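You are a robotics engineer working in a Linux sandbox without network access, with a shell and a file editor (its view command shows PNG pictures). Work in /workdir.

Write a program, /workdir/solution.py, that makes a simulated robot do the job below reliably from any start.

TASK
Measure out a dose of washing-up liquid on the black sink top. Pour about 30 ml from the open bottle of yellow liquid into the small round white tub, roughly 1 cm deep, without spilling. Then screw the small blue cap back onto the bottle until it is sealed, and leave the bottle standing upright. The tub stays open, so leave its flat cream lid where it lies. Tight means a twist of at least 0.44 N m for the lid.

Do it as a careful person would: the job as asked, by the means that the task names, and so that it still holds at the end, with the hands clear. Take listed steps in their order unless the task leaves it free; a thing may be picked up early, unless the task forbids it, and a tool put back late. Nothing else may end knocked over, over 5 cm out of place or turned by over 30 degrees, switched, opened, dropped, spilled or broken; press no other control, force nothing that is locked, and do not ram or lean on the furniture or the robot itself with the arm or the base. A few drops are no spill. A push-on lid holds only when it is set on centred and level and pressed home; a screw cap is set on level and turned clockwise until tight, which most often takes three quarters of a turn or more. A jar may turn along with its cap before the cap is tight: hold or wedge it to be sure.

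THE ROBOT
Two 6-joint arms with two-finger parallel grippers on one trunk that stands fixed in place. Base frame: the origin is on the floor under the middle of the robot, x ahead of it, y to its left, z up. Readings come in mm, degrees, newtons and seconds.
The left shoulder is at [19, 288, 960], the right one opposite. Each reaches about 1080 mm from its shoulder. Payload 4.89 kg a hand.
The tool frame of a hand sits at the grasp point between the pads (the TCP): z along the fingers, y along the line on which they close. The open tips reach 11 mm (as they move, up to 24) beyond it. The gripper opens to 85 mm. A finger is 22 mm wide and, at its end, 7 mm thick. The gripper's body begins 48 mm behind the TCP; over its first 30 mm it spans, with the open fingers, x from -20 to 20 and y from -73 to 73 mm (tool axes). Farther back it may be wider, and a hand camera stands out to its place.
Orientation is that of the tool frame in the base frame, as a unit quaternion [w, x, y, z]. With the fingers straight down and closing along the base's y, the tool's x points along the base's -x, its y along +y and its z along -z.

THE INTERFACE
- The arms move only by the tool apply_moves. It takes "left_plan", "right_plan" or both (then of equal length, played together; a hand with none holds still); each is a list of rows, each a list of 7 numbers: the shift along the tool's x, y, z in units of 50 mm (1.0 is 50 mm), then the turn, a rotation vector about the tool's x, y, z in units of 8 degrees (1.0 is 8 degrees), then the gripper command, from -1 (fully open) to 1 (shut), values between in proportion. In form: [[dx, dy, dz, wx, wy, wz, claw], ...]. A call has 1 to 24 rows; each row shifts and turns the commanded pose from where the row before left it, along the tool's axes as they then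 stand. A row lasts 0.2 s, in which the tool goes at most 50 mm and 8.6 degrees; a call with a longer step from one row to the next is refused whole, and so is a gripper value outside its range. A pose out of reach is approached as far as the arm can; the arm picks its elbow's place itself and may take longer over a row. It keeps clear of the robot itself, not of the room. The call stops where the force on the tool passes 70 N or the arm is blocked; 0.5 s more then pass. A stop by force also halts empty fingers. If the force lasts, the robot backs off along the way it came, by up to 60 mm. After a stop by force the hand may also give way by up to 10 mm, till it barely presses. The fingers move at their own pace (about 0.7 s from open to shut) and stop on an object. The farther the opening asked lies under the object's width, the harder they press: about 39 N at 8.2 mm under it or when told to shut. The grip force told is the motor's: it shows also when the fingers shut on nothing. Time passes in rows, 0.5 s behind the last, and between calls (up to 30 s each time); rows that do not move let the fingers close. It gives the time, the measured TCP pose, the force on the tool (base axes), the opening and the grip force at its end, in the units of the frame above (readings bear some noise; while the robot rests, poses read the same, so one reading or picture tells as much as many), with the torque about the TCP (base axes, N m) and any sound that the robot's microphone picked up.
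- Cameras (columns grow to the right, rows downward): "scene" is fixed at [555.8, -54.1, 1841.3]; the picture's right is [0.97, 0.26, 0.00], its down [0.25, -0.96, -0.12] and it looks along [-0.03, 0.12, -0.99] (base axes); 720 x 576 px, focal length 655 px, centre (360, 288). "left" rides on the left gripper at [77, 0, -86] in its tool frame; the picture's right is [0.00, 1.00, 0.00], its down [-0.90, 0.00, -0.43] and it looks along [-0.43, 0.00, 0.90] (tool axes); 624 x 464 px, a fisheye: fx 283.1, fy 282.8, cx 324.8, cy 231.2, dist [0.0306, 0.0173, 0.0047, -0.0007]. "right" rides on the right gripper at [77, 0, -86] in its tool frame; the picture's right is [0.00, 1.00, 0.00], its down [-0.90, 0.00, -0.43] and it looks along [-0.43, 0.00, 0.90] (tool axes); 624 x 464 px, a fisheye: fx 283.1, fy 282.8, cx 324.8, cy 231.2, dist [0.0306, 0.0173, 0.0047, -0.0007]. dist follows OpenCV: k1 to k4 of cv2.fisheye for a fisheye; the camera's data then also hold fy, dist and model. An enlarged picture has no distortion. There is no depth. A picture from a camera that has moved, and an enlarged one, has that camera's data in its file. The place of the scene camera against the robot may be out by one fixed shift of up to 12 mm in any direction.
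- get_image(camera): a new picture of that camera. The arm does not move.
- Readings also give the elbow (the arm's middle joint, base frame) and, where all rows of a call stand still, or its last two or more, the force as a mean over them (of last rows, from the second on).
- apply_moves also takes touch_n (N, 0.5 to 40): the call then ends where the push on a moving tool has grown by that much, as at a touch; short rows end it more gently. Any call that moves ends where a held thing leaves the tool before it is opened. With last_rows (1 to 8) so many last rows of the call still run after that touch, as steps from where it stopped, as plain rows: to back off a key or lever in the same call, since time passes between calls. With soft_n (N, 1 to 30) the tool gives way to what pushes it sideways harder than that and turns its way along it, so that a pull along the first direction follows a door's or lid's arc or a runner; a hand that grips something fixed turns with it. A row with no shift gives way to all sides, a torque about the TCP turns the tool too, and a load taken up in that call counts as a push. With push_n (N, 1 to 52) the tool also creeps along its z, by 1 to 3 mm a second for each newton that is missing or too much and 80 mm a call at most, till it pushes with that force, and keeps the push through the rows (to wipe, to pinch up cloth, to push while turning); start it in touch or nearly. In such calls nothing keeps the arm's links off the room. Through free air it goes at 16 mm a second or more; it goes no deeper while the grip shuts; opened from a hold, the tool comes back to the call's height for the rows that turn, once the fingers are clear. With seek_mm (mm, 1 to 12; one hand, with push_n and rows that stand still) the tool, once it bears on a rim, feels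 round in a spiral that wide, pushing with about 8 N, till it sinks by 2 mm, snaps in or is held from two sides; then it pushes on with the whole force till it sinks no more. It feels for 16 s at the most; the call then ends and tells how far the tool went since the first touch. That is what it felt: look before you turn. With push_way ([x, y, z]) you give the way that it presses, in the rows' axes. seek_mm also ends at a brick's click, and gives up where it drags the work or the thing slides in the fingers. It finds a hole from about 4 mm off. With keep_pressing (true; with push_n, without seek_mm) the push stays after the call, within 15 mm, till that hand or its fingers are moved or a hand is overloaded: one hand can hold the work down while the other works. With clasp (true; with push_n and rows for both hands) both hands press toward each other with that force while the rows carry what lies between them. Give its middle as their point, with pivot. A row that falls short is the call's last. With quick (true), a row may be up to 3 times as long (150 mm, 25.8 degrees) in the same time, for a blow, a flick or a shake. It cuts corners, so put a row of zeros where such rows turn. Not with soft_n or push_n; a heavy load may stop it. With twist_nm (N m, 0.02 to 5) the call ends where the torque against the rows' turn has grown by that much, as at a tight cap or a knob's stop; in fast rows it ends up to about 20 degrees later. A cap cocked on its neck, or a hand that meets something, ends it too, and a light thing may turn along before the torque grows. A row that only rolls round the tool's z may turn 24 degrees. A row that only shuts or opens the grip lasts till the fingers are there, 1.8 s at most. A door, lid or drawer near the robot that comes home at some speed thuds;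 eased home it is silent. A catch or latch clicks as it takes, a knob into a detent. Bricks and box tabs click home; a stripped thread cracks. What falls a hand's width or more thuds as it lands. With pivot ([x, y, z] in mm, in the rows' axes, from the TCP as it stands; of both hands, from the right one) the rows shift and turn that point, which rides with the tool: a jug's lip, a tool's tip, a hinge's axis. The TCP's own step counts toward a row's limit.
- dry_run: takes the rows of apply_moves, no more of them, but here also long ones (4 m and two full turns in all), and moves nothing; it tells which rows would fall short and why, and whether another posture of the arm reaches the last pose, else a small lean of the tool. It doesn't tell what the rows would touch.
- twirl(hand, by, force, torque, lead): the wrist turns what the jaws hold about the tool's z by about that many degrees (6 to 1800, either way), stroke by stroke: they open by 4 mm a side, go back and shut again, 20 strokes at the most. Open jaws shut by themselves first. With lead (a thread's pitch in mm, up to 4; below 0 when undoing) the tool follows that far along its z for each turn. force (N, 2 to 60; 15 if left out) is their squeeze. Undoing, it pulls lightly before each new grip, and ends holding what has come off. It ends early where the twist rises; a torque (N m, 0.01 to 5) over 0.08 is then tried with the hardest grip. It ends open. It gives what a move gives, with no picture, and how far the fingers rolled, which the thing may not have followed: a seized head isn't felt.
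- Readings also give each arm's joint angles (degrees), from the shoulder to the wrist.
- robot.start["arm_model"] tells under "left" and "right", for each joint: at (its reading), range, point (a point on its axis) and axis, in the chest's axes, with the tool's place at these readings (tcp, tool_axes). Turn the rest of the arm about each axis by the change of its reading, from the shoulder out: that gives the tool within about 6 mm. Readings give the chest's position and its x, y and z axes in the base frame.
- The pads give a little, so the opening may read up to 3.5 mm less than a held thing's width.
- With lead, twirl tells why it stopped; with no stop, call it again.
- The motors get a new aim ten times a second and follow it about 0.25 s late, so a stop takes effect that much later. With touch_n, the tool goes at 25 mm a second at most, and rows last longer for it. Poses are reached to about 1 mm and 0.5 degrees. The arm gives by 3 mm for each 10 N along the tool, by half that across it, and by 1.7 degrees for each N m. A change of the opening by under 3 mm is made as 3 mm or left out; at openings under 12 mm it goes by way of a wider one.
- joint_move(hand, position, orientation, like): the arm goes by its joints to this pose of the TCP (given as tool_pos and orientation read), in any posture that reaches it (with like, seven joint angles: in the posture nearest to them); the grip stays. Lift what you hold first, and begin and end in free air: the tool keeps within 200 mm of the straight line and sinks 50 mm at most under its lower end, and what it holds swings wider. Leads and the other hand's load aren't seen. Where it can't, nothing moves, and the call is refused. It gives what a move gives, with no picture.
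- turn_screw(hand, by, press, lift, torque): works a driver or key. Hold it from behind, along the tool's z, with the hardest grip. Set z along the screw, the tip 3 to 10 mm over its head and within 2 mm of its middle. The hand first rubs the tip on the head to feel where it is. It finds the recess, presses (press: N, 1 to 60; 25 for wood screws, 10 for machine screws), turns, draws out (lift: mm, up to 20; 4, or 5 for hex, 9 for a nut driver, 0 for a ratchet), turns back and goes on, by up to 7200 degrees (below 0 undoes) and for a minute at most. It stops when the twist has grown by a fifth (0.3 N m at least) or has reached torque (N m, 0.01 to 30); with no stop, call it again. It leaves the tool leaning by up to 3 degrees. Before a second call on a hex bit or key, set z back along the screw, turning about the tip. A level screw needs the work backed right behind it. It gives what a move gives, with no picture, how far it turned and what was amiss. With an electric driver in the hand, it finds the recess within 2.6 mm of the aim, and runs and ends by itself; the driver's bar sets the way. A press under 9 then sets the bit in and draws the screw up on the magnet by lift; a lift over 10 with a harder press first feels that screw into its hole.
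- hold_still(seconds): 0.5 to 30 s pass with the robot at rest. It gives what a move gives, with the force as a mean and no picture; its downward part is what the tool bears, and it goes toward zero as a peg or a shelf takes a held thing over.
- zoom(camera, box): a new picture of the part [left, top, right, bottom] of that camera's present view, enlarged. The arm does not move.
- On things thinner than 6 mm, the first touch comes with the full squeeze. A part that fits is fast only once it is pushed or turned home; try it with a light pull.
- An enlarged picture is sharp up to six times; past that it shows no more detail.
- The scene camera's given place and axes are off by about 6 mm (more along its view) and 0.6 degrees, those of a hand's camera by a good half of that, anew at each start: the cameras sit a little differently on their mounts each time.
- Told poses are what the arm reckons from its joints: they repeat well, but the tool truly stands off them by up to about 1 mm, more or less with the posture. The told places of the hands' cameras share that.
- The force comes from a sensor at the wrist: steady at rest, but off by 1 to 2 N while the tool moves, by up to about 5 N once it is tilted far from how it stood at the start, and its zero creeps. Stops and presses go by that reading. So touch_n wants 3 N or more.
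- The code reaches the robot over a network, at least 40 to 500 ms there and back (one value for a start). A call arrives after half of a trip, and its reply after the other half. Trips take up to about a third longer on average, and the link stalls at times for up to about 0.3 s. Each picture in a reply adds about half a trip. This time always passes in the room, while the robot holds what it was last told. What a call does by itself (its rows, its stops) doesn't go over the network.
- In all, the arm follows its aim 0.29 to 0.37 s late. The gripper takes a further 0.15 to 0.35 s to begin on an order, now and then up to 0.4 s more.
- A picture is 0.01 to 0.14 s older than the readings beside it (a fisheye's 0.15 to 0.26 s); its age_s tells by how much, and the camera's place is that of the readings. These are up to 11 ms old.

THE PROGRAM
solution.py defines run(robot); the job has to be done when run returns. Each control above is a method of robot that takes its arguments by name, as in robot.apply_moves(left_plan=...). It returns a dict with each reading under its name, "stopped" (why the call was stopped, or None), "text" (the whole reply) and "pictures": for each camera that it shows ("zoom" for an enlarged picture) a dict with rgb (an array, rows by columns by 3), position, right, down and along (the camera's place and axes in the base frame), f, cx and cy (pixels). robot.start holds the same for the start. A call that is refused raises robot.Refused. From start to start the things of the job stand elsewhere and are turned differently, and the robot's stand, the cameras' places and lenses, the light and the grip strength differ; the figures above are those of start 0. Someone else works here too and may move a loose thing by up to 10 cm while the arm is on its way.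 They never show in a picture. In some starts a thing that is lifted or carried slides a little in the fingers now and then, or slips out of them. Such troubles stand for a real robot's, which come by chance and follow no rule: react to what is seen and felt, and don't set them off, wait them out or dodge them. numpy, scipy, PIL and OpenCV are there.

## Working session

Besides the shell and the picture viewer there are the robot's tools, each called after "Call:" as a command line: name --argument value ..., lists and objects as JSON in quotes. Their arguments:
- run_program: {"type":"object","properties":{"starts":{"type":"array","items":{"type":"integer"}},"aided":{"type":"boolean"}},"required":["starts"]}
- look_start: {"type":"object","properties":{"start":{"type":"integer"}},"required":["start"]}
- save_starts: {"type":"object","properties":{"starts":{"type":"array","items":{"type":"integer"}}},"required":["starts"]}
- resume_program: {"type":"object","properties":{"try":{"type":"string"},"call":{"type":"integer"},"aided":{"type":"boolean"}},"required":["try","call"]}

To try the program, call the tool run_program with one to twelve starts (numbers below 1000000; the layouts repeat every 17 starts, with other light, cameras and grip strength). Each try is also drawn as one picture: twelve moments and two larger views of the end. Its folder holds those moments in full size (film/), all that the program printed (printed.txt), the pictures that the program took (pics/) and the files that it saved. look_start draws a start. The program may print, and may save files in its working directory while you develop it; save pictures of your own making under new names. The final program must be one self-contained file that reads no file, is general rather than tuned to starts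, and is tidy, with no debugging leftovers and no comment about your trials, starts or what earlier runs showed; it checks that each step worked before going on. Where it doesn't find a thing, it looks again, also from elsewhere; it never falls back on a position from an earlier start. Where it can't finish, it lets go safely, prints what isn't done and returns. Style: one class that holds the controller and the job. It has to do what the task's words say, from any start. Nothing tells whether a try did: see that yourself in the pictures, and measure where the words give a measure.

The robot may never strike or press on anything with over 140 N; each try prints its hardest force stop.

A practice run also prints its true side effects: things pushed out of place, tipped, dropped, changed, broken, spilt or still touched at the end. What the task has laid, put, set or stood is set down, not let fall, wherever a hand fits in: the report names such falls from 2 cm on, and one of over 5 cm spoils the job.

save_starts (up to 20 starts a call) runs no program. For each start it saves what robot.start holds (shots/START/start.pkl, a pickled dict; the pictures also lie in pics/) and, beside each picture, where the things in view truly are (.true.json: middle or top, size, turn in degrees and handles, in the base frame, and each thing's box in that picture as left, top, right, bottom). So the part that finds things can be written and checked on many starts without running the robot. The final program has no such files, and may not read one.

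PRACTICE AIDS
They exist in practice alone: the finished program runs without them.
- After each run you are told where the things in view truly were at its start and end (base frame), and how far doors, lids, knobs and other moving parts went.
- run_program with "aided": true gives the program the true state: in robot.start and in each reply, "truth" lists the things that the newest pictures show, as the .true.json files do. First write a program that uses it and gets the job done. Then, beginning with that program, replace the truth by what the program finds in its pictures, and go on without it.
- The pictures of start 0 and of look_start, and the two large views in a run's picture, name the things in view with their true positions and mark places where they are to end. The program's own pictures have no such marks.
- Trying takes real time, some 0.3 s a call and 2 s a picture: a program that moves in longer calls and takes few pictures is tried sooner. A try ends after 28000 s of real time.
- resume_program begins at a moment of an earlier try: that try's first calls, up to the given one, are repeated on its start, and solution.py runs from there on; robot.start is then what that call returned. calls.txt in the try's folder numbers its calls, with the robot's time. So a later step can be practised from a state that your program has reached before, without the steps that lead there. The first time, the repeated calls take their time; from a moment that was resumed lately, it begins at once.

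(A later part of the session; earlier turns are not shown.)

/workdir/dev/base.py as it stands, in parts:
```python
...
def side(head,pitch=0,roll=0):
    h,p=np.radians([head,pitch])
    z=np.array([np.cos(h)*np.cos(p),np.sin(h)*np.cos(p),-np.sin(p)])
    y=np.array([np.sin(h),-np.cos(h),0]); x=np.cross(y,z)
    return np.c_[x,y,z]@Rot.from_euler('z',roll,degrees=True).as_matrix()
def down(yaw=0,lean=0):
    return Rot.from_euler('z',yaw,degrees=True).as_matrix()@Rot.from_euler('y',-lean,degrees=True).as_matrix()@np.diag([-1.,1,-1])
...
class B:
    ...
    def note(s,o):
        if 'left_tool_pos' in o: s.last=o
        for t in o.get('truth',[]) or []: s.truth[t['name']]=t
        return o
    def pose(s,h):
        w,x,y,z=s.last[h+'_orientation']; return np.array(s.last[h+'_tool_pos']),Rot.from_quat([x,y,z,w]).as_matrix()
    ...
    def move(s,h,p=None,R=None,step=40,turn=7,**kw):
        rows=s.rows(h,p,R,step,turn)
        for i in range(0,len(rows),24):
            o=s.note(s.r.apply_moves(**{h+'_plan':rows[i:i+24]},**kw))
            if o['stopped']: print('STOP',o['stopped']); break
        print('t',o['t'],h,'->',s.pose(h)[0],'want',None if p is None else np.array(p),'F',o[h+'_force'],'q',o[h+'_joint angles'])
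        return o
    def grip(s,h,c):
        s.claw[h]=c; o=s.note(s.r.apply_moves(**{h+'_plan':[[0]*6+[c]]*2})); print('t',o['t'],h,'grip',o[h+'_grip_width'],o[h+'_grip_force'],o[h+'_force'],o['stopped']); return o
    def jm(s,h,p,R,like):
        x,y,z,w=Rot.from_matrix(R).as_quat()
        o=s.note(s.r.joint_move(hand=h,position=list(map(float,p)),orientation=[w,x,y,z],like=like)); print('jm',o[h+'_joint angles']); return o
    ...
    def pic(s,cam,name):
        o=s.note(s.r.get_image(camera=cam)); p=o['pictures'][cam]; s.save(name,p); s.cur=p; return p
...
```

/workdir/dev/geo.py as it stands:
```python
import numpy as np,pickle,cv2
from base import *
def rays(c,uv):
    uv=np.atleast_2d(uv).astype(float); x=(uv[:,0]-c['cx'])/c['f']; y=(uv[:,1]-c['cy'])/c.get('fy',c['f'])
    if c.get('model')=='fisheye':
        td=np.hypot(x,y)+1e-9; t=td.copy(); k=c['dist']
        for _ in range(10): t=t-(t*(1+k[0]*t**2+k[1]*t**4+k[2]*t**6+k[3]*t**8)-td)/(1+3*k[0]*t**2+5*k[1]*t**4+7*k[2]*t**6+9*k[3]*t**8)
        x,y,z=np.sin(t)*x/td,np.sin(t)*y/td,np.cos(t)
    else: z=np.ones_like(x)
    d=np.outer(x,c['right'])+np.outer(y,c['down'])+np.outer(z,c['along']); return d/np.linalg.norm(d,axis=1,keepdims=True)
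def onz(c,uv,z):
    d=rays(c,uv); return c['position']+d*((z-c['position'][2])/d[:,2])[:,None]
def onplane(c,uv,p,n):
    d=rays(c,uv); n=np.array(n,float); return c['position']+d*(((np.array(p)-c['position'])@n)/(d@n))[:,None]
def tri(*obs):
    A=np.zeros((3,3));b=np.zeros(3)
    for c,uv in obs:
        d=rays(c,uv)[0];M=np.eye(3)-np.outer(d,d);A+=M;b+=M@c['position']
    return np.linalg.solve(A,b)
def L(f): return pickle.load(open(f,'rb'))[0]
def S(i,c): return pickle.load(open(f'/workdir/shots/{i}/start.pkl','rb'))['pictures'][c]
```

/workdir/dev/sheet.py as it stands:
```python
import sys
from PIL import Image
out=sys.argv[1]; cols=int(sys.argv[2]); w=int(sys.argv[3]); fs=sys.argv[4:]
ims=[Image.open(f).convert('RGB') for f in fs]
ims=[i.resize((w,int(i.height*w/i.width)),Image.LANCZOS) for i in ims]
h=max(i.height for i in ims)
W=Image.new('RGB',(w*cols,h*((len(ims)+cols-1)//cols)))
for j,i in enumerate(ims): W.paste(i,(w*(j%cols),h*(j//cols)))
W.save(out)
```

```bash
cd /workdir/runs/006_start10; python3 /workdir/dev/sheet.py /workdir/pics/a.png 3 500 pre.png g0.png g1.png c2.png c3.png c4.png; sed -n 6,22p printed.txt | cut -c1-150; cat calls.txt | sed -n 8,28p | tr '\n' ';'
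```

```text
jm [-10.1, -22.4, 0.0, 138.6, 26.3, -49.7, 0.1]
t 11.3 right -> [ 579.1  -22.6 1000. ] want [ 578.7  -23.  1000. ] F [-0.8, 1.0, -1.9] q [22.9, 14.9, 0.0, 118.9, 43.7, -82.9, 0.0]
t 12.4 right -> [578.3 -23.2 944.8] want [578.7 -23.  945. ] F [-0.4, 1.4, -2.0] q [22.8, 21.2, 0.0, 121.4, 52.7, -82.8, 0.0]
t 14.9 right -> [675.   31.6 945.4] want [674.  32. 945.] F [-1.2, 0.5, -2.2] q [24.3, 32.1, 0.0, 102.4, 44.4, -84.3, 0.0]
t 17.2 right grip 55.9 34.0 [-1.1, 1.3, -2.0] None
t 18.7 right -> [673.6  31.8 955.3] want [674.  32. 955.] F [-0.5, 1.2, -7.8] q [24.5, 31.0, 0.0, 102.2, 43.1, -84.7, -0.1]
t 20.8 right -> [600.3 -19.8 956.6] want [600. -20. 955.] F [1.1, 2.3, 0.7] q [22.0, 21.8, 0.0, 118.1, 50.5, -81.7, 0.2]
STOP stopped in row 3 (right hand): the force on the tool changed by as much as was asked; the commanded pose now lies on the row's line, as far along
t 22.0 right -> [600.3 -19.6 956.6] want [600. -20. 930.] F [0.8, 1.8, -4.5] q [22.0, 21.7, 0.0, 117.9, 49.7, -81.8, 0.0]
g {'name': 'detergent bottle', 'centre': [614.0, -11.0, 934.0], 'size': [58.0, 58.0, 208.0], 'yaw': 78.0, 'tilt': 1, 'foot_top_z': [830.0, 1039.0]}
g {'name': 'lid', 'centre': [570.0, 170.0, 838.0], 'size': [32.0, 32.0, 16.0], 'yaw': -90.0, 'tilt': 0, 'foot_top_z': [830.0, 846.0]}
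t 24.4 left -> [ 569.4  169.9 1037.1] want [ 570.  170. 1038.] F [-1.1, -0.1, 1.0] q [12.5, 9.9, 0.0, 94.8, 104.5, 90.1, 12.3]
t 25.9 left -> [571.  169.4 908.5] want [570. 170. 908.] F [-0.6, -0.4, 0.5] q [12.5, 17.1, 0.0, 106.4, 123.8, 89.9, 12.7]
b {'name': 'detergent bottle', 'centre': [614.0, -11.0, 934.0], 'size': [58.0, 58.0, 208.0], 'yaw': 78.0, 'tilt': 1, 'foot_top_z': [830.0, 1039.0]}
b {'name': 'lid', 'centre': [570.0, 170.0, 838.0], 'size': [32.0, 32.0, 16.0], 'yaw': -90.0, 'tilt': 0, 'foot_top_z': [830.0, 846.0]}
t 27.6 left -> [570.4 170.3 855.9] want [570. 170. 856.] F [0.0, 0.1, 0.7] q [12.4, 21.5, 0.0, 109.6, 131.2, 89.9, 12.7]
t 29.3 left grip 31.5 33.2 [-0.2, 0.3, 0.7] None
8 12.5 s get_image;9 14.9 s apply_moves;10 17.2 s apply_moves;11 17.3 s get_image;12 18.7 s apply_moves;13 20.8 s apply_moves;14 22.0 s apply_moves;15 22.1 s get_image;16 24.4 s apply_moves;17 25.9 s apply_moves;18 26.1 s get_image;19 27.6 s apply_moves;20 27.7 s get_image;21 29.3 s apply_moves;22 29.4 s get_image;23 31.4 s apply_moves;24 31.5 s get_image;25 32.2 s apply_moves;26 32.3 s get_image;27 32.5 s get_image;28 37.0 s apply_moves;
```

View /workdir/pics/a.png

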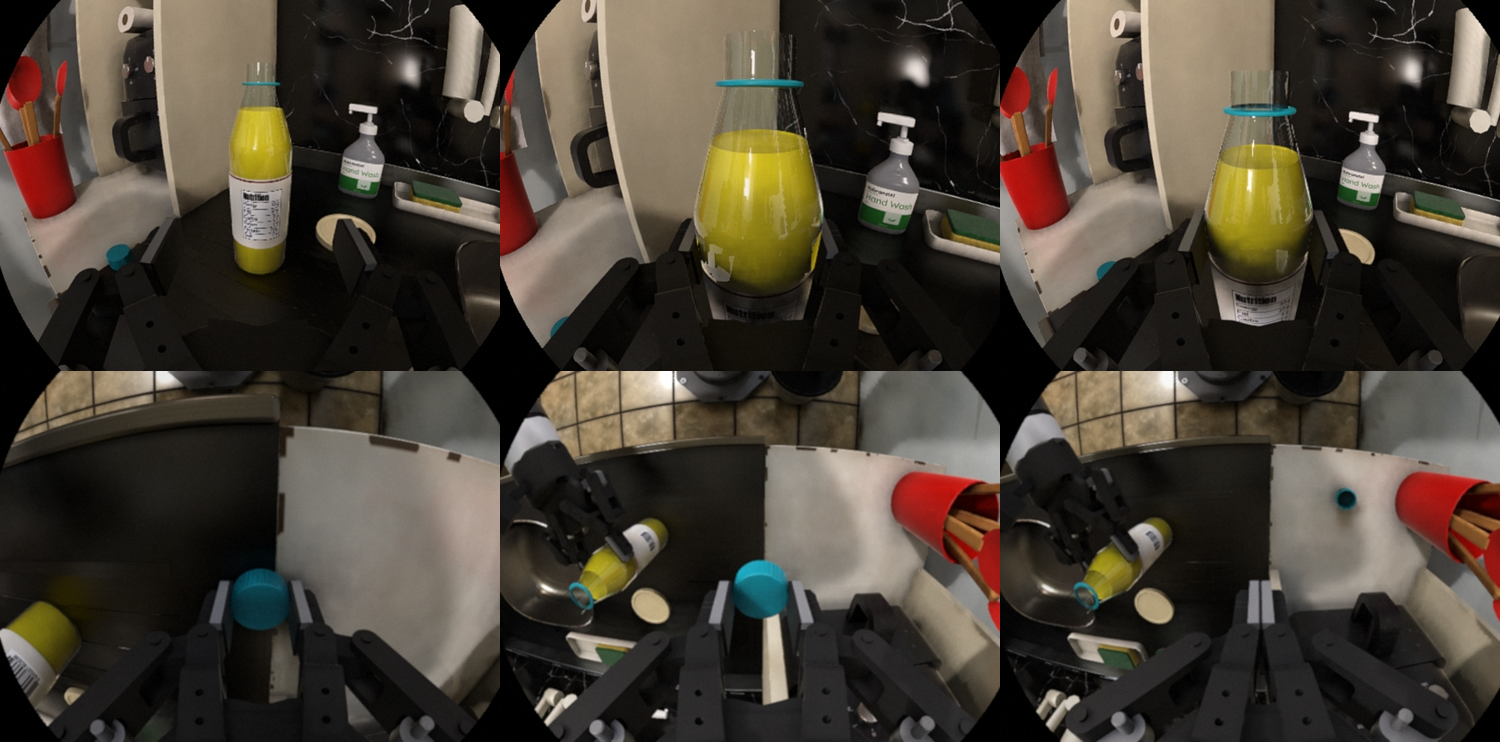

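```bash
cd /workdir/dev
cat > e6.py <<'E'
def run(robot):
    b=B(robot); import builtins
    def tr(tag,h):
        b.pic(h,tag); p,R=b.pose(h)
        for t in b.last['truth']:
            if t['name']=='lid' and t['size'][0]<40:
                b.cap=np.array(t['centre'])
                if h=='left': print('##',tag,b.last['t'],'cap',R.T@(b.cap-p),t['tilt'],b.cap,b.last['left_grip_width'])
            if t['name']=='detergent bottle':
                b.bot=np.array(t['centre'])
                if h=='right': print('##',tag,b.last['t'],'bot',R.T@(b.bot-p),t['tilt'],t['yaw'],b.bot,b.last['right_grip_width'],b.last['right_grip_force'])
            if t['name']=='food tub': b.tub=np.array(t['centre'])
    b.move('left',[400,300,1230],down())
    b.move('right',[560,-20,1180],down(0,15)); tr('survey','right'); bot=b.bot
    b.move('right',[400,-250,1200],down())
    b.jm('right',[480,-200,1080],side(30),[10,10,0,115,55,-70,0]); tr('far','right'); bot=b.bot
    d=side(30)[:,2]
    p=bot-d*110; p[2]=1000; b.move('right',p,side(30)); tr('pre0','right'); bot=b.bot
    p=bot-d*110; p[2]=945; b.move('right',p,side(30)); tr('pre','right'); bot=b.bot
    p=bot*1.; p[2]=945; b.move('right',p,side(30),step=15)
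    b.grip('right',1); tr('g0','right')
    b.move('right',p+[0,0,60],side(30),step=10); tr('g1','right')
    b.move('right',[b.tub[0]+20,b.tub[1]-90,1005],side(15),step=20); tr('g2','right')
    b.move('right',None,side(15,0,-45),turn=4); tr('g3','right')
    b.move('right',None,side(15,0,0),turn=4); tr('g4','right')
    b.move('left',[500,200,1100],down()); tr('c00','left')
    bot=b.cap+[10,-140,0]
    b.move('right',[bot[0],bot[1],1005],side(45),step=20); tr('g5','right')
    b.move('right',[bot[0],bot[1],930],side(45),step=3,touch_n=4); tr('g6','right'); bot=b.bot
    cap=b.cap
    b.claw['left']=-0.3; b.move('left',cap+[0,0,150],down()); b.move('left',cap+[0,0,70],down()); tr('c0','left'); cap=b.cap
    b.move('left',[cap[0],cap[1],855],down(),step=15)
    b.grip('left',1); tr('c2','left')
    for i,z in enumerate([880,960,1075]):
        b.move('left',[cap[0],cap[1],z],down(),step=20); tr(f'c3{i}','left')
        if b.last['left_grip_width']<20: return
    b.move('left',[bot[0],bot[1],1075],down(),step=20); tr('c4','left'); tr('r4','right')
    if b.last['left_grip_width']<20: return
    o=b.move('left',[bot[0],bot[1],1040],down(),step=2,touch_n=5); tr('r6','right'); tr('c6','left')
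    o=b.note(robot.twirl(hand='left',by=720,lead=3,torque=0.6)); print('##',o['left_tool_pos'],o['left_torque'],o['text'].split('chest axes')[1][50:]); tr('r7','right'); tr('c7','left')
E
cat base.py e6.py > ../solution.py; sed -i "s/^        print('t',o\['t'\],h,'->'.*/        pass/" ../solution.py
```

```text
(no output)
```

Call:
run_program --starts '[2,7,11,14]' --aided true

```text
start 2: the program ran to its end; ended at 57 s after 37 calls; force stops 0; side effects: detergent is still touched; picture: runs/007_start2/film.png
truly, at the start (base frame, mm): detergent bottle middle [511.0, 34.0, 934.0], turned -145.0 degrees; food tub middle [517.0, -193.0, 844.0], turned -28.0 degrees; silicone spoon middle [550.0, 398.0, 965.0], turned -90.0 degrees; silicone spoon middle [503.0, 445.0, 966.0], turned 180.0 degrees; air fryer timer dial middle [748.0, 297.0, 1066.0], turned to 0.0 degrees (shut 0.0, open 270.0); silicone spoon middle [597.0, 445.0, 965.0], turned 0.0 degrees; air fryer temperature dial middle [748.0, 387.0, 1066.0], turned to 0.0 degrees (shut 0.0, open 270.0); white cloth middle [545.0, 599.0, 1264.0], its own corners [[448.0, 604.0, 955.0], [642.0, 595.0, 947.0], [653.0, 615.0, 1160.0], [446.0, 605.0, 1156.0]], 3% lying open; silicone spoon middle [550.0, 490.0, 961.0], turned 89.0 degrees; lid middle [570.0, 170.0, 838.0], turned -90.0 degrees; squashed roll of baking paper middle [830.0, 390.0, 1176.0], turned -90.0 degrees
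truly, at the end (base frame, mm): detergent bottle middle [580.0, 30.0, 934.0], turned -126.0 degrees; food tub middle [517.0, -193.0, 844.0], turned -28.0 degrees; lid middle [573.0, 234.0, 838.0], turned 96.0 degrees; silicone spoon middle [550.0, 398.0, 965.0], turned -89.0 degrees; lid middle [770.0, -50.0, 835.0], turned -90.0 degrees; air fryer timer dial middle [748.0, 297.0, 1066.0], turned to 0.0 degrees (shut 0.0, open 270.0); silicone spoon middle [503.0, 445.0, 966.0], turned 180.0 degrees; utensil pot middle [550.0, 445.0, 898.0], turned -90.0 degrees; air fryer basket middle [804.0, 342.0, 922.0], slid to 0.0 (shut 0.0, open 145.0); air fryer temperature dial middle [748.0, 387.0, 1066.0], turned to 0.0 degrees (shut 0.0, open 270.0); silicone spoon middle [550.0, 490.0, 961.0], turned 89.0 degrees; soap dispenser pump middle [920.0, -22.0, 988.0], slid to -0.0 (shut 0.0, open 13.0); soap dispenser middle [920.0, -32.0, 898.0], turned -90.0 degrees; squashed roll of baking paper middle [830.0, 390.0, 1176.0], turned -90.0 degrees; sponge middle [928.0, -182.0, 850.0]; plastic tray middle [928.0, -222.0, 841.0], turned -90.0 degrees
truly, parts that move: air fryer timer dial turns from 0 (shut) to 270 (open) degrees: 0 at the start, 0 to 0 on the way, 0 at the end; air fryer temperature dial turns from 0 (shut) to 270 (open) degrees: 0 at the start, 0 to 0 on the way, 0 at the end; soap dispenser pump slides from 0 (shut) to 13 (open) mm: -0 at the start, -0 to -0 on the way, -0 at the end; kitchen tap lever turns from 0 (shut) to 90 (open) degrees: 0 at the start, 0 to 0 on the way, 0 at the end; air fryer basket slides from 0 (shut) to 145 (open) mm: 0 at the start, 0 to 0 on the way, 0 at the end
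## survey 3.2 bot [109.6  54.7 225.1] 0 -145.0 [511.  34. 934.] 85.1 0.0
jm [-10.0, -22.3, 0.0, 138.8, 26.9, -49.9, 0.2]
## far 9.8 bot [-146.2 -187.4  143. ] 0 -145.0 [511.  34. 934.] 85.1 0.1
## pre0 12.4 bot [-65.3  -0.6 111. ] 0 -145.0 [511.  34. 934.] 85.1 0.0
## pre 14.1 bot [-11.1   0.1 110.6] 0 -145.0 [511.  34. 934.] 85.1 0.1
t 19.4 right grip 57.2 44.0 [2.7, 2.4, -2.8] None
## g0 19.4 bot [-11.8   0.6  -1. ] 0 -144.0 [511.  34. 934.] 57.2 44.0
## g1 21.7 bot [-11.5   0.1  -0.8] 0 -144.0 [510.  34. 993.] 57.2 43.5
## g2 26.2 bot [-11.3   0.6  -0.5] 0 -159.0 [ 536. -284.  993.] 57.2 43.2
## g3 29.9 bot [-11.9   0.1  -1.1] 45 -161.0 [ 538. -292.  996.] 57.2 43.8
## g4 33.5 bot [-11.7   0.4  -1.4] 1 -159.0 [ 536. -284.  993.] 57.2 43.8
## c00 35.9 cap [-72.  -30.5 261.3] 0 [570. 170. 838.] 85.1
## g5 40.3 bot [-12.7   0.4  -1.6] 0 -126.0 [580.  29. 993.] 56.8 41.0
STOP stopped in row 23 (right hand): the force on the tool changed by as much as was asked; the commanded pose now lies on the row's line, as far along as the tool got
## g6 46.0 bot [-12.3  -0.1  -1.1] 0 -126.0 [580.  30. 934.] 56.8 41.6
## c0 49.2 cap [ 1.6 -0.5 70.6] 0 [570. 170. 838.] 55.2
t 53.0 left grip 31.7 43.7 [-0.1, 0.2, 1.3] None
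## c2 53.0 cap [-0.2  0.3 17.1] 0 [570. 170. 838.] 31.7
## c30 54.6 cap [ 0.2  0.2 16.6] 1 [570. 170. 863.] 31.7
STOP stopped in row 5 (left hand): the held thing left the tool; the commanded pose is now the measured one
## c31 56.7 cap [ -3.8  65.  121.4] 179 [573. 235. 839.] 0.0

start 7: the program ran to its end; ended at 94 s after 48 calls; force stops 0; side effects: detergent is still touched; picture: runs/007_start7/film.png
truly, at the start (base frame, mm): detergent bottle middle [537.0, -36.0, 934.0], turned -179.0 degrees; food tub middle [548.0, -192.0, 844.0], turned 58.0 degrees; silicone spoon middle [550.0, 398.0, 965.0], turned -90.0 degrees; air fryer timer dial middle [748.0, 297.0, 1066.0], turned to 0.0 degrees (shut 0.0, open 270.0); silicone spoon middle [503.0, 445.0, 966.0], turned 180.0 degrees; silicone spoon middle [597.0, 445.0, 965.0], turned 0.0 degrees; lid middle [570.0, 170.0, 838.0], turned -90.0 degrees; air fryer temperature dial middle [748.0, 387.0, 1066.0], turned to 0.0 degrees (shut 0.0, open 270.0); silicone spoon middle [550.0, 490.0, 961.0], turned 89.0 degrees; white cloth middle [545.0, 599.0, 1264.0], its own corners [[448.0, 604.0, 955.0], [642.0, 595.0, 947.0], [653.0, 615.0, 1160.0], [446.0, 605.0, 1156.0]], 3% lying open; utensil pot middle [550.0, 445.0, 898.0], turned -90.0 degrees; squashed roll of baking paper middle [830.0, 390.0, 1176.0], turned -90.0 degrees
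truly, at the end (base frame, mm): detergent bottle middle [580.0, 29.0, 934.0], turned -151.0 degrees; food tub middle [548.0, -192.0, 844.0], turned 58.0 degrees; lid middle [580.0, 29.0, 1034.0], turned 14.0 degrees; lid middle [770.0, -50.0, 835.0], turned -90.0 degrees; air fryer timer dial middle [748.0, 297.0, 1066.0], turned to 0.0 degrees (shut 0.0, open 270.0); silicone spoon middle [550.0, 398.0, 965.0], turned -89.0 degrees; soap dispenser pump middle [934.0, -80.0, 988.0], slid to -0.0 (shut 0.0, open 13.0); soap dispenser middle [934.0, -90.0, 898.0], turned -90.0 degrees; air fryer basket middle [804.0, 342.0, 922.0], slid to 0.0 (shut 0.0, open 145.0); air fryer temperature dial middle [748.0, 387.0, 1066.0], turned to 0.0 degrees (shut 0.0, open 270.0); silicone spoon middle [597.0, 445.0, 965.0], turned 0.0 degrees; utensil pot middle [550.0, 445.0, 898.0], turned -90.0 degrees; silicone spoon middle [503.0, 445.0, 966.0], turned 180.0 degrees
truly, parts that move: air fryer timer dial turns from 0 (shut) to 270 (open) degrees: 0 at the start, 0 to 0 on the way, 0 at the end; air fryer temperature dial turns from 0 (shut) to 270 (open) degrees: 0 at the start, 0 to 0 on the way, 0 at the end; soap dispenser pump slides from 0 (shut) to 13 (open) mm: -0 at the start, -0 to -0 on the way, -0 at the end; kitchen tap lever turns from 0 (shut) to 90 (open) degrees: 0 at the start, 0 to 0 on the way, 0 at the end; air fryer basket slides from 0 (shut) to 145 (open) mm: 0 at the start, 0 to 0 on the way, 0 at the end
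## survey 3.9 bot [ 85.  -16.  232.1] 0 -179.0 [537. -36. 934.] 85.2 0.1
jm [-10.2, -22.5, 0.0, 138.6, 26.2, -49.7, -0.1]
## far 10.5 bot [-146.4 -113.   132.2] 0 -179.0 [537. -36. 934.] 85.2 0.1
## pre0 12.5 bot [-65.9  -0.7 109.2] 0 -179.0 [537. -36. 934.] 85.2 0.0
## pre 14.1 bot [-10.5  -0.6 109.9] 0 -179.0 [537. -36. 934.] 85.2 0.0
t 19.4 right grip 57.6 35.7 [0.8, -0.8, -3.2] None
## g0 19.4 bot [-11.1  -0.1   0.9] 0 -178.0 [537. -35. 934.] 57.6 35.7
## g1 21.7 bot [-11.    0.1   0.3] 1 -178.0 [537. -36. 994.] 57.6 35.8
## g2 25.5 bot [-10.9   0.2   0.9] 1 167.0 [ 570. -282.  995.] 57.6 35.5
## g3 29.0 bot [-10.8  -0.2   0.6] 46 174.0 [ 572. -289.  998.] 57.6 35.7
## g4 32.6 bot [-10.9  -0.4   1. ] 1 166.0 [ 570. -281.  995.] 57.6 35.9
## c00 34.8 cap [-70.5 -29.7 261.8] 0 [570. 170. 838.] 85.2
## g5 39.1 bot [-13.6   0.2   0.6] 0 -159.0 [581.  30. 992.] 57.2 33.8
STOP stopped in row 22 (right hand): the force on the tool changed by as much as was asked; the commanded pose now lies on the row's line, as far along as the tool got
## g6 44.6 bot [-13.3  -0.1  -0.1] 0 -159.0 [581.  30. 934.] 57.2 34.1
## c0 48.0 cap [ 0.7  0.  69.6] 0 [570. 170. 838.] 55.2
t 51.8 left grip 31.6 35.6 [0.7, 0.5, 0.4] None
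## c2 51.8 cap [ 0.8 -0.1 17.1] 1 [570. 170. 838.] 31.6
## c30 53.4 cap [ 0.2  0.3 16.6] 1 [569. 170. 863.] 31.6
## c31 55.5 cap [ 0.7  0.2 17.2] 1 [569. 170. 943.] 31.6
## c32 57.9 cap [-0.2  0.2 16.7] 0 [ 570.  170. 1058.] 31.6
## c4 60.6 cap [ 0.2  0.4 17. ] 1 [ 581.   30. 1058.] 31.6
## r4 60.6 bot [-13.3  -0.    0.6] 0 -159.0 [581.  30. 934.] 57.2 34.1
STOP stopped in row 14 (left hand): the force on the tool changed by as much as was asked; the commanded pose now lies on the row's line, as far along as the tool got
## r6 64.8 bot [-13.3  -0.1   0.6] 0 -159.0 [581.  30. 934.] 57.2 34.2
## c6 64.8 cap [ 0.3  0.2 16.7] 0 [ 581.   30. 1037.] 31.6
## [580.9, 28.4, 1051.0] [-0.01, 0.18, -0.01] 0.0, 1.0]]
fingers rolled: 252.0
strokes: 4
stopped: the twist at the wrist rose to the torque asked for
## r7 93.6 bot [-13.2  -0.2  -0.7] 0 -151.0 [580.  29. 934.] 55.6 29.5
## c7 93.6 cap [ 1.2  0.1 17. ] 0 [ 580.   29. 1034.] 47.2

start 11: the program ran to its end; ended at 108 s after 48 calls; force stops 0; side effects: detergent is still touched; picture: runs/007_start11/film.png
truly, at the start (base frame, mm): detergent bottle middle [659.0, 57.0, 934.0], turned -169.0 degrees; food tub middle [573.0, -57.0, 844.0], turned 35.0 degrees; silicone spoon middle [600.0, 398.0, 965.0], turned -90.0 degrees; silicone spoon middle [553.0, 445.0, 966.0], turned 180.0 degrees; white cloth middle [595.0, 599.0, 1264.0], its own corners [[498.0, 604.0, 955.0], [692.0, 595.0, 947.0], [703.0, 615.0, 1160.0], [496.0, 605.0, 1156.0]], 3% lying open; silicone spoon middle [647.0, 445.0, 965.0], turned 0.0 degrees; air fryer timer dial middle [798.0, 297.0, 1066.0], turned to 0.0 degrees (shut 0.0, open 270.0); silicone spoon middle [600.0, 490.0, 961.0], turned 89.0 degrees; air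 fryer temperature dial middle [798.0, 387.0, 1066.0], turned to 0.0 degrees (shut 0.0, open 270.0); squashed roll of baking paper middle [880.0, 390.0, 1176.0], turned -90.0 degrees; utensil pot middle [600.0, 445.0, 898.0], turned -90.0 degrees; lid middle [620.0, 170.0, 838.0], turned -90.0 degrees
truly, at the end (base frame, mm): detergent bottle middle [628.0, 29.0, 934.0], turned -150.0 degrees; food tub middle [573.0, -57.0, 844.0], turned 35.0 degrees; lid middle [627.0, 28.0, 1034.0], turned 19.0 degrees; lid middle [820.0, -50.0, 835.0], turned -90.0 degrees; air fryer timer dial middle [798.0, 297.0, 1066.0], turned to 0.0 degrees (shut 0.0, open 270.0); soap dispenser pump middle [970.0, -50.0, 988.0], slid to -0.0 (shut 0.0, open 13.0); soap dispenser middle [970.0, -60.0, 898.0], turned -90.0 degrees; silicone spoon middle [600.0, 398.0, 965.0], turned -89.0 degrees; air fryer basket middle [854.0, 342.0, 922.0], slid to 0.0 (shut 0.0, open 145.0); air fryer temperature dial middle [798.0, 387.0, 1066.0], turned to 0.0 degrees (shut 0.0, open 270.0); silicone spoon middle [647.0, 445.0, 965.0], turned 0.0 degrees; utensil pot middle [600.0, 445.0, 898.0], turned -90.0 degrees; silicone spoon middle [553.0, 445.0, 966.0], turned 180.0 degrees; sponge middle [978.0, -210.0, 850.0]
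truly, parts that move: air fryer timer dial turns from 0 (shut) to 270 (open) degrees: 0 at the start, 0 to 0 on the way, 0 at the end; air fryer temperature dial turns from 0 (shut) to 270 (open) degrees: 0 at the start, 0 to 0 on the way, 0 at the end; soap dispenser pump slides from 0 (shut) to 13 (open) mm: -0 at the start, -0 to -0 on the way, -0 at the end; air fryer basket slides from 0 (shut) to 145 (open) mm: 0 at the start, 0 to 0 on the way, 0 at the end; kitchen tap lever turns from 0 (shut) to 90 (open) degrees: 0 at the start, 0 to 0 on the way, 0 at the end
## survey 3.2 bot [-32.4  78.  263.4] 0 -169.0 [659.  57. 934.] 85.1 0.1
jm [-9.9, -22.3, 0.0, 138.5, 26.0, -50.1, 0.0]
## far 9.3 bot [-145.3 -132.   283.7] 0 -169.0 [659.  57. 934.] 85.1 0.1
## pre0 11.3 bot [-66.3  -0.9 110.1] 0 -169.0 [659.  57. 934.] 85.1 0.2
## pre 12.5 bot [-11.4   0.1 110.6] 0 -169.0 [659.  57. 934.] 85.1 0.0
t 17.5 right grip 56.3 33.5 [2.3, 0.6, 0.2] None
## g0 17.5 bot [-11.6  -0.2  -0.5] 0 -169.0 [659.  57. 934.] 56.3 33.5
## g1 19.5 bot [-11.    0.7  -0.6] 1 -169.0 [659.  56. 993.] 56.3 33.9
## g2 22.5 bot [-11.1   0.2  -0.1] 0 176.0 [ 593. -148.  995.] 56.3 33.9
## g3 25.7 bot [-12.   -0.7  -0.8] 45 -177.0 [ 595. -156.  997.] 56.0 32.0
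## g4 29.1 bot [-11.5   0.4  -1. ] 1 178.0 [ 593. -148.  994.] 56.0 31.8
## c00 30.9 cap [-120.1  -29.9  261.5] 0 [620. 170. 838.] 85.1
## g5 33.7 bot [-16.2   0.2  -1.3] 1 -150.0 [628.  29. 990.] 55.7 31.3
STOP stopped in row 21 (right hand): the force on the tool changed by as much as was asked; the commanded pose now lies on the row's line, as far along as the tool got
## g6 38.6 bot [-17.2  -0.1  -0.8] 1 -150.0 [629.  30. 934.] 55.7 31.1
## c0 41.8 cap [ 0.2  0.3 69.9] 0 [620. 170. 838.] 55.0
t 45.1 left grip 31.7 33.6 [-0.1, 0.6, 0.7] None
## c2 45.1 cap [-0.3  0.6 16.9] 0 [620. 171. 838.] 31.7
## c30 46.3 cap [-0.1  0.4 16.6] 0 [620. 171. 864.] 31.7
## c31 47.9 cap [-1.   0.4 16.5] 0 [621. 171. 943.] 31.7
## c32 50.1 cap [-0.2  0.1 17. ] 0 [ 620.  170. 1058.] 31.7
## c4 52.5 cap [-0.8 -0.3 16.7] 0 [ 630.   29. 1059.] 31.7
## r4 52.5 bot [-16.3  -0.1  -0.7] 1 -150.0 [629.  30. 935.] 55.7 31.3
STOP stopped in row 9 (left hand): the force on the tool changed by as much as was asked; the commanded pose now lies on the row's line, as far along as the tool got
## r6 55.1 bot [-17.2  -0.1  -0.8] 1 -150.0 [629.  30. 934.] 55.7 31.1
## c6 55.1 cap [-1.1  0.4 17.1] 0 [ 631.   30. 1046.] 31.7
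## [627.5, 28.2, 1061.6] [-0.03, 0.0, -0.02] 0]]
fingers rolled: 604.0
strokes: 6
stopped: the twist at the wrist rose to the torque asked for
## r7 108.1 bot [-18.6   0.2  -2. ] 1 -150.0 [628.  29. 934.] 55.7 30.7
## c7 108.1 cap [ 0.5 -0.3 27.6] 1 [ 627.   28. 1034.] 47.4

start 14: the program ran to its end; ended at 84 s after 48 calls; force stops 0; side effects: detergent is still touched; picture: runs/007_start14/film.png
truly, at the start (base frame, mm): detergent bottle middle [583.0, 44.0, 934.0], turned -155.0 degrees; food tub middle [531.0, -127.0, 844.0], turned 83.0 degrees; silicone spoon middle [550.0, 398.0, 965.0], turned -90.0 degrees; air fryer timer dial middle [748.0, 297.0, 1066.0], turned to 0.0 degrees (shut 0.0, open 270.0); silicone spoon middle [503.0, 445.0, 966.0], turned 180.0 degrees; air fryer temperature dial middle [748.0, 387.0, 1066.0], turned to 0.0 degrees (shut 0.0, open 270.0); silicone spoon middle [597.0, 445.0, 965.0], turned 0.0 degrees; silicone spoon middle [550.0, 490.0, 961.0], turned 89.0 degrees; squashed roll of baking paper middle [830.0, 390.0, 1176.0], turned -90.0 degrees; lid middle [570.0, 170.0, 838.0], turned -90.0 degrees; utensil pot middle [550.0, 445.0, 898.0], turned -90.0 degrees; white cloth middle [545.0, 599.0, 1264.0], its own corners [[448.0, 604.0, 955.0], [642.0, 595.0, 947.0], [653.0, 615.0, 1160.0], [446.0, 605.0, 1156.0]], 3% lying open; air fryer basket middle [804.0, 342.0, 922.0], slid to 0.0 (shut 0.0, open 145.0)
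truly, at the end (base frame, mm): detergent bottle middle [579.0, 29.0, 934.0], turned -149.0 degrees; food tub middle [531.0, -127.0, 844.0], turned 83.0 degrees; lid middle [580.0, 29.0, 1034.0], turned -4.0 degrees; lid middle [770.0, -50.0, 835.0], turned -90.0 degrees; air fryer timer dial middle [748.0, 297.0, 1066.0], turned to 0.0 degrees (shut 0.0, open 270.0); soap dispenser pump middle [920.0, 100.0, 988.0], slid to -0.0 (shut 0.0, open 13.0); soap dispenser middle [920.0, 90.0, 898.0], turned -90.0 degrees; silicone spoon middle [550.0, 398.0, 965.0], turned -89.0 degrees; sponge middle [928.0, -60.0, 850.0]; air fryer basket middle [804.0, 342.0, 922.0], slid to 0.0 (shut 0.0, open 145.0); plastic tray middle [928.0, -100.0, 841.0], turned -90.0 degrees; air fryer temperature dial middle [748.0, 387.0, 1066.0], turned to 0.0 degrees (shut 0.0, open 270.0); silicone spoon middle [597.0, 445.0, 965.0], turned 0.0 degrees; utensil pot middle [550.0, 445.0, 898.0], turned -90.0 degrees; silicone spoon middle [503.0, 445.0, 966.0], turned 180.0 degrees
truly, parts that move: air fryer timer dial turns from 0 (shut) to 270 (open) degrees: 0 at the start, 0 to 0 on the way, 0 at the end; air fryer temperature dial turns from 0 (shut) to 270 (open) degrees: 0 at the start, 0 to 0 on the way, 0 at the end; air fryer basket slides from 0 (shut) to 145 (open) mm: 0 at the start, 0 to 0 on the way, 0 at the end; soap dispenser pump slides from 0 (shut) to 13 (open) mm: -0 at the start, -0 to -0 on the way, -0 at the end; kitchen tap lever turns from 0 (shut) to 90 (open) degrees: 0 at the start, 0 to 0 on the way, 0 at the end
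## survey 3.5 bot [ 40.   63.6 244. ] 0 -155.0 [583.  44. 934.] 85.3 0.0
jm [-9.9, -22.4, 0.0, 138.5, 25.9, -50.1, -0.3]
## far 9.4 bot [-145.4 -160.7  211.2] 0 -155.0 [583.  44. 934.] 85.3 0.0
## pre0 11.4 bot [-66.8   0.7 110.5] 0 -155.0 [583.  44. 934.] 85.3 0.0
## pre 12.5 bot [-11.5   1.1 110.2] 0 -155.0 [583.  44. 934.] 85.3 0.0
t 17.1 right grip 57.2 36.9 [1.4, 3.5, 6.0] None
## g0 17.1 bot [-10.3   0.2  -1.4] 0 -156.0 [583.  43. 934.] 57.2 36.9
## g1 19.3 bot [-10.2   0.4  -0.6] 1 -156.0 [583.  43. 995.] 57.2 36.3
## g2 22.8 bot [-10.2  -0.3  -1. ] 0 -171.0 [ 550. -217.  995.] 57.2 36.6
## g3 26.0 bot [-11.    0.   -0.7] 45 -169.0 [ 553. -225.  998.] 57.2 36.5
## g4 29.2 bot [-10.4  -0.6  -0.8] 0 -171.0 [ 551. -217.  995.] 57.2 36.0
## c00 30.9 cap [-70.6 -30.7 261.5] 0 [570. 170. 838.] 85.3
## g5 34.3 bot [-10.    0.3  -0.8] 0 -141.0 [580.  30. 993.] 57.2 36.5
STOP stopped in row 23 (right hand): the force on the tool changed by as much as was asked; the commanded pose now lies on the row's line, as far along as the tool got
## g6 39.5 bot [-10.3  -0.7  -0.5] 0 -141.0 [580.  30. 934.] 57.2 36.7
## c0 42.4 cap [-0.2 -0.1 69.9] 0 [570. 170. 838.] 55.1
t 45.4 left grip 31.7 36.6 [0.1, 0.3, 1.3] None
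## c2 45.4 cap [ 0.1 -0.4 16.8] 0 [570. 170. 838.] 31.7
## c30 46.5 cap [ 0.5 -0.8 16.6] 0 [569. 169. 864.] 31.7
## c31 48.2 cap [ 0.3 -0.6 16.6] 0 [570. 169. 943.] 31.7
## c32 50.2 cap [ 0.2 -0.2 17.2] 0 [ 570.  171. 1058.] 31.7
## c4 52.5 cap [-0.2 -0.2 16.8] 0 [ 580.   30. 1058.] 31.7
## r4 52.5 bot [-10.3  -0.1  -0.5] 0 -140.0 [580.  30. 934.] 57.2 36.3
STOP stopped in row 15 (left hand): the force on the tool changed by as much as was asked; the commanded pose now lies on the row's line, as far along as the tool got
## r6 56.2 bot [-10.3  -0.   -0.4] 0 -140.0 [580.  30. 934.] 57.2 37.0
## c6 56.2 cap [-0.2 -0.7 16.3] 0 [ 580.   29. 1037.] 31.7
## [580.2, 29.9, 1050.3] [-0.01, 0.05, 0.0] 0]]
fingers rolled: 254.0
strokes: 4
stopped: the twist at the wrist rose to the torque asked for
## r7 84.1 bot [-10.3  -0.4  -1.8] 0 -149.0 [579.  29. 934.] 55.6 36.8
## c7 84.1 cap [-0.3 -0.7 16.3] 0 [ 580.   29. 1034.] 47.3
```

```bash
cd /workdir/dev
grep -n "" ../runs/007_start2/calls.txt | sed -n 30,37p | tr '\n' ';'; grep -n "" ../runs/007_start14/calls.txt | sed -n 42,48p | tr '\n' ';'
cat > e7.py <<'E'
def run(robot):
    b=B(robot); b.claw['right']=1
    def tr(tag,h):
        b.pic(h,tag); p,R=b.pose(h)
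        for t in b.last['truth']:
            if t['name']=='lid' and t['size'][0]<40:
                b.cap=np.array(t['centre'])
                print('##',tag,b.last['t'],'cap',R.T@(b.cap-p),t['tilt'],b.cap,b.last['left_grip_width'],b.last['left_grip_force'])
    cap=np.array([570,170,838]); bot=np.array([580,30,0])
    b.grip('left',1-2*30/85); tr('c2','left')
    for i,z in enumerate([880,960,1075]):
        b.move('left',[cap[0],cap[1],z],down(),step=20); tr(f'c3{i}','left')
    b.move('left',[bot[0],bot[1],1075],down(),step=20); tr('c4','left')
E
cat base.py e7.py > ../solution.py; sed -i "s/^        print('t',o\['t'\],h,'->'.*/        pass/" ../solution.py
```

```text
30:30 49.4 s get_image;31:31 51.1 s apply_moves;32:32 53.0 s apply_moves;33:33 53.2 s get_image;34:34 54.6 s apply_moves;35:35 54.8 s get_image;36:36 56.7 s apply_moves;37:37 56.9 s get_image;42:42 52.7 s get_image;43:43 56.2 s apply_moves;44:44 56.2 s get_image;45:45 56.4 s get_image;46:46 84.1 s twirl;47:47 84.2 s get_image;48:48 84.3 s get_image;
```

Call:
resume_program --try "007_start2" --call 31 --aided true

```text
start 2: the program ran to its end; ended at 62 s after 10 calls; force stops 0; side effects: detergent is still touched; picture: runs/008_start2/film.png
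truly, at the start (base frame, mm): detergent bottle middle [511.0, 34.0, 934.0], turned -145.0 degrees; food tub middle [517.0, -193.0, 844.0], turned -28.0 degrees; silicone spoon middle [550.0, 398.0, 965.0], turned -90.0 degrees; silicone spoon middle [503.0, 445.0, 966.0], turned 180.0 degrees; air fryer timer dial middle [748.0, 297.0, 1066.0], turned to 0.0 degrees (shut 0.0, open 270.0); silicone spoon middle [597.0, 445.0, 965.0], turned 0.0 degrees; air fryer temperature dial middle [748.0, 387.0, 1066.0], turned to 0.0 degrees (shut 0.0, open 270.0); white cloth middle [545.0, 599.0, 1264.0], its own corners [[448.0, 604.0, 955.0], [642.0, 595.0, 947.0], [653.0, 615.0, 1160.0], [446.0, 605.0, 1156.0]], 3% lying open; silicone spoon middle [550.0, 490.0, 961.0], turned 89.0 degrees; lid middle [570.0, 170.0, 838.0], turned -90.0 degrees; squashed roll of baking paper middle [830.0, 390.0, 1176.0], turned -90.0 degrees
truly, at the end (base frame, mm): detergent bottle middle [580.0, 29.0, 934.0], turned -126.0 degrees; food tub middle [517.0, -193.0, 844.0], turned -28.0 degrees; lid middle [538.0, 114.0, 846.0], turned 70.0 degrees; lid middle [770.0, -50.0, 835.0], turned -90.0 degrees; air fryer timer dial middle [748.0, 297.0, 1066.0], turned to 0.0 degrees (shut 0.0, open 270.0); soap dispenser pump middle [920.0, -22.0, 988.0], slid to -0.0 (shut 0.0, open 13.0); soap dispenser middle [920.0, -32.0, 898.0], turned -90.0 degrees; silicone spoon middle [550.0, 398.0, 965.0], turned -89.0 degrees; air fryer basket middle [804.0, 342.0, 922.0], slid to 0.0 (shut 0.0, open 145.0); air fryer temperature dial middle [748.0, 387.0, 1066.0], turned to 0.0 degrees (shut 0.0, open 270.0); silicone spoon middle [597.0, 445.0, 965.0], turned 0.0 degrees; sponge middle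 [928.0, -182.0, 850.0]; utensil pot middle [550.0, 445.0, 898.0], turned -90.0 degrees; silicone spoon middle [503.0, 445.0, 966.0], turned 180.0 degrees; plastic tray middle [928.0, -222.0, 841.0], turned -90.0 degrees
truly, parts that move: air fryer timer dial turns from 0 (shut) to 270 (open) degrees: 0 at the start, 0 to 0 on the way, 0 at the end; air fryer temperature dial turns from 0 (shut) to 270 (open) degrees: 0 at the start, 0 to 0 on the way, 0 at the end; soap dispenser pump slides from 0 (shut) to 13 (open) mm: -0 at the start, -0 to -0 on the way, -0 at the end; kitchen tap lever turns from 0 (shut) to 90 (open) degrees: 0 at the start, 0 to 0 on the way, 0 at the end; air fryer basket slides from 0 (shut) to 145 (open) mm: 0 at the start, 0 to 0 on the way, 0 at the end; sink cupboard left door turns from 0 (shut) to 95 (open) degrees: 0 at the start, 0 to 0 on the way, 0 at the end
t 53.2 left grip 31.7 20.9 [0.1, -0.1, 1.5] None
## c2 53.2 cap [-0.1  0.  16.8] 0 [570. 170. 838.] 31.7 20.9
## c30 54.8 cap [-0.4 -0.4 16.4] 0 [570. 169. 864.] 31.7 21.1
STOP stopped in row 4 (left hand): the held thing left the tool; the commanded pose is now the measured one
## c31 56.6 cap [ 38.  -62.5 112.8] 87 [532. 107. 847.] 29.7 0.0
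## c32 59.0 cap [ 32.8 -55.1 228.8] 90 [538. 114. 846.] 30.4 0.0
## c4 61.9 cap [ 41.3  83.1 228.7] 90 [538. 114. 846.] 30.4 0.1
```

```bash
cd /workdir/dev
cat > p1.py <<'E'
from geo import *
from scipy.optimize import least_squares
import json
ANG=np.radians(np.arange(0,360,10)); DIRS=np.c_[np.cos(ANG),np.sin(ANG)]
def circle(c,r,axis=(0,0,1),n=72):
    a=np.array(axis,float); u=np.cross(a,[0.3,0.9,0.3]); u/=np.linalg.norm(u); v=np.cross(a,u); t=np.linspace(0,2*np.pi,n,endpoint=False)
    return np.array(c)+r*(np.outer(np.cos(t),u)+np.outer(np.sin(t),v))
def chans(p): 
    a=cv2.GaussianBlur(p['rgb'].astype(np.float32),(0,0),0.7); return a[...,0],a[...,1],a[...,2]
def teal(p):
    r,g,b=chans(p); return (np.minimum(g,b)-r>0.33*np.maximum(g,b)+5)&(b<1.55*g+4)&(g<1.3*b+4)
def yellow(p):
    r,g,b=chans(p); return (np.minimum(r,g)-b>0.55*np.maximum(r,g)+6)&(r<1.25*g)&(g<1.25*r)
if __name__=='__main__':
    ims=[]
    for f in ['/workdir/runs/007_start2/survey.pkl','/workdir/runs/007_start7/survey.pkl','/workdir/runs/007_start11/survey.pkl','/workdir/runs/007_start14/survey.pkl','/workdir/runs/007_start14/c4.pkl','/workdir/runs/007_start11/r4.pkl','/workdir/runs/008_start2/c31.pkl','/workdir/runs/007_start2/c31.pkl','/workdir/runs/004_start4/r80.pkl']:
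        p=L(f); im=p['rgb'].copy(); im[teal(p)]=(255,0,255); im[yellow(p)]=(0,255,0); ims.append(im)
    cv2.imwrite('/workdir/pics/a.png',np.vstack([np.hstack(ims[i:i+3]) for i in (0,3,6)])[...,::-1])
E
python3 p1.py
```

```text
(no output)
```

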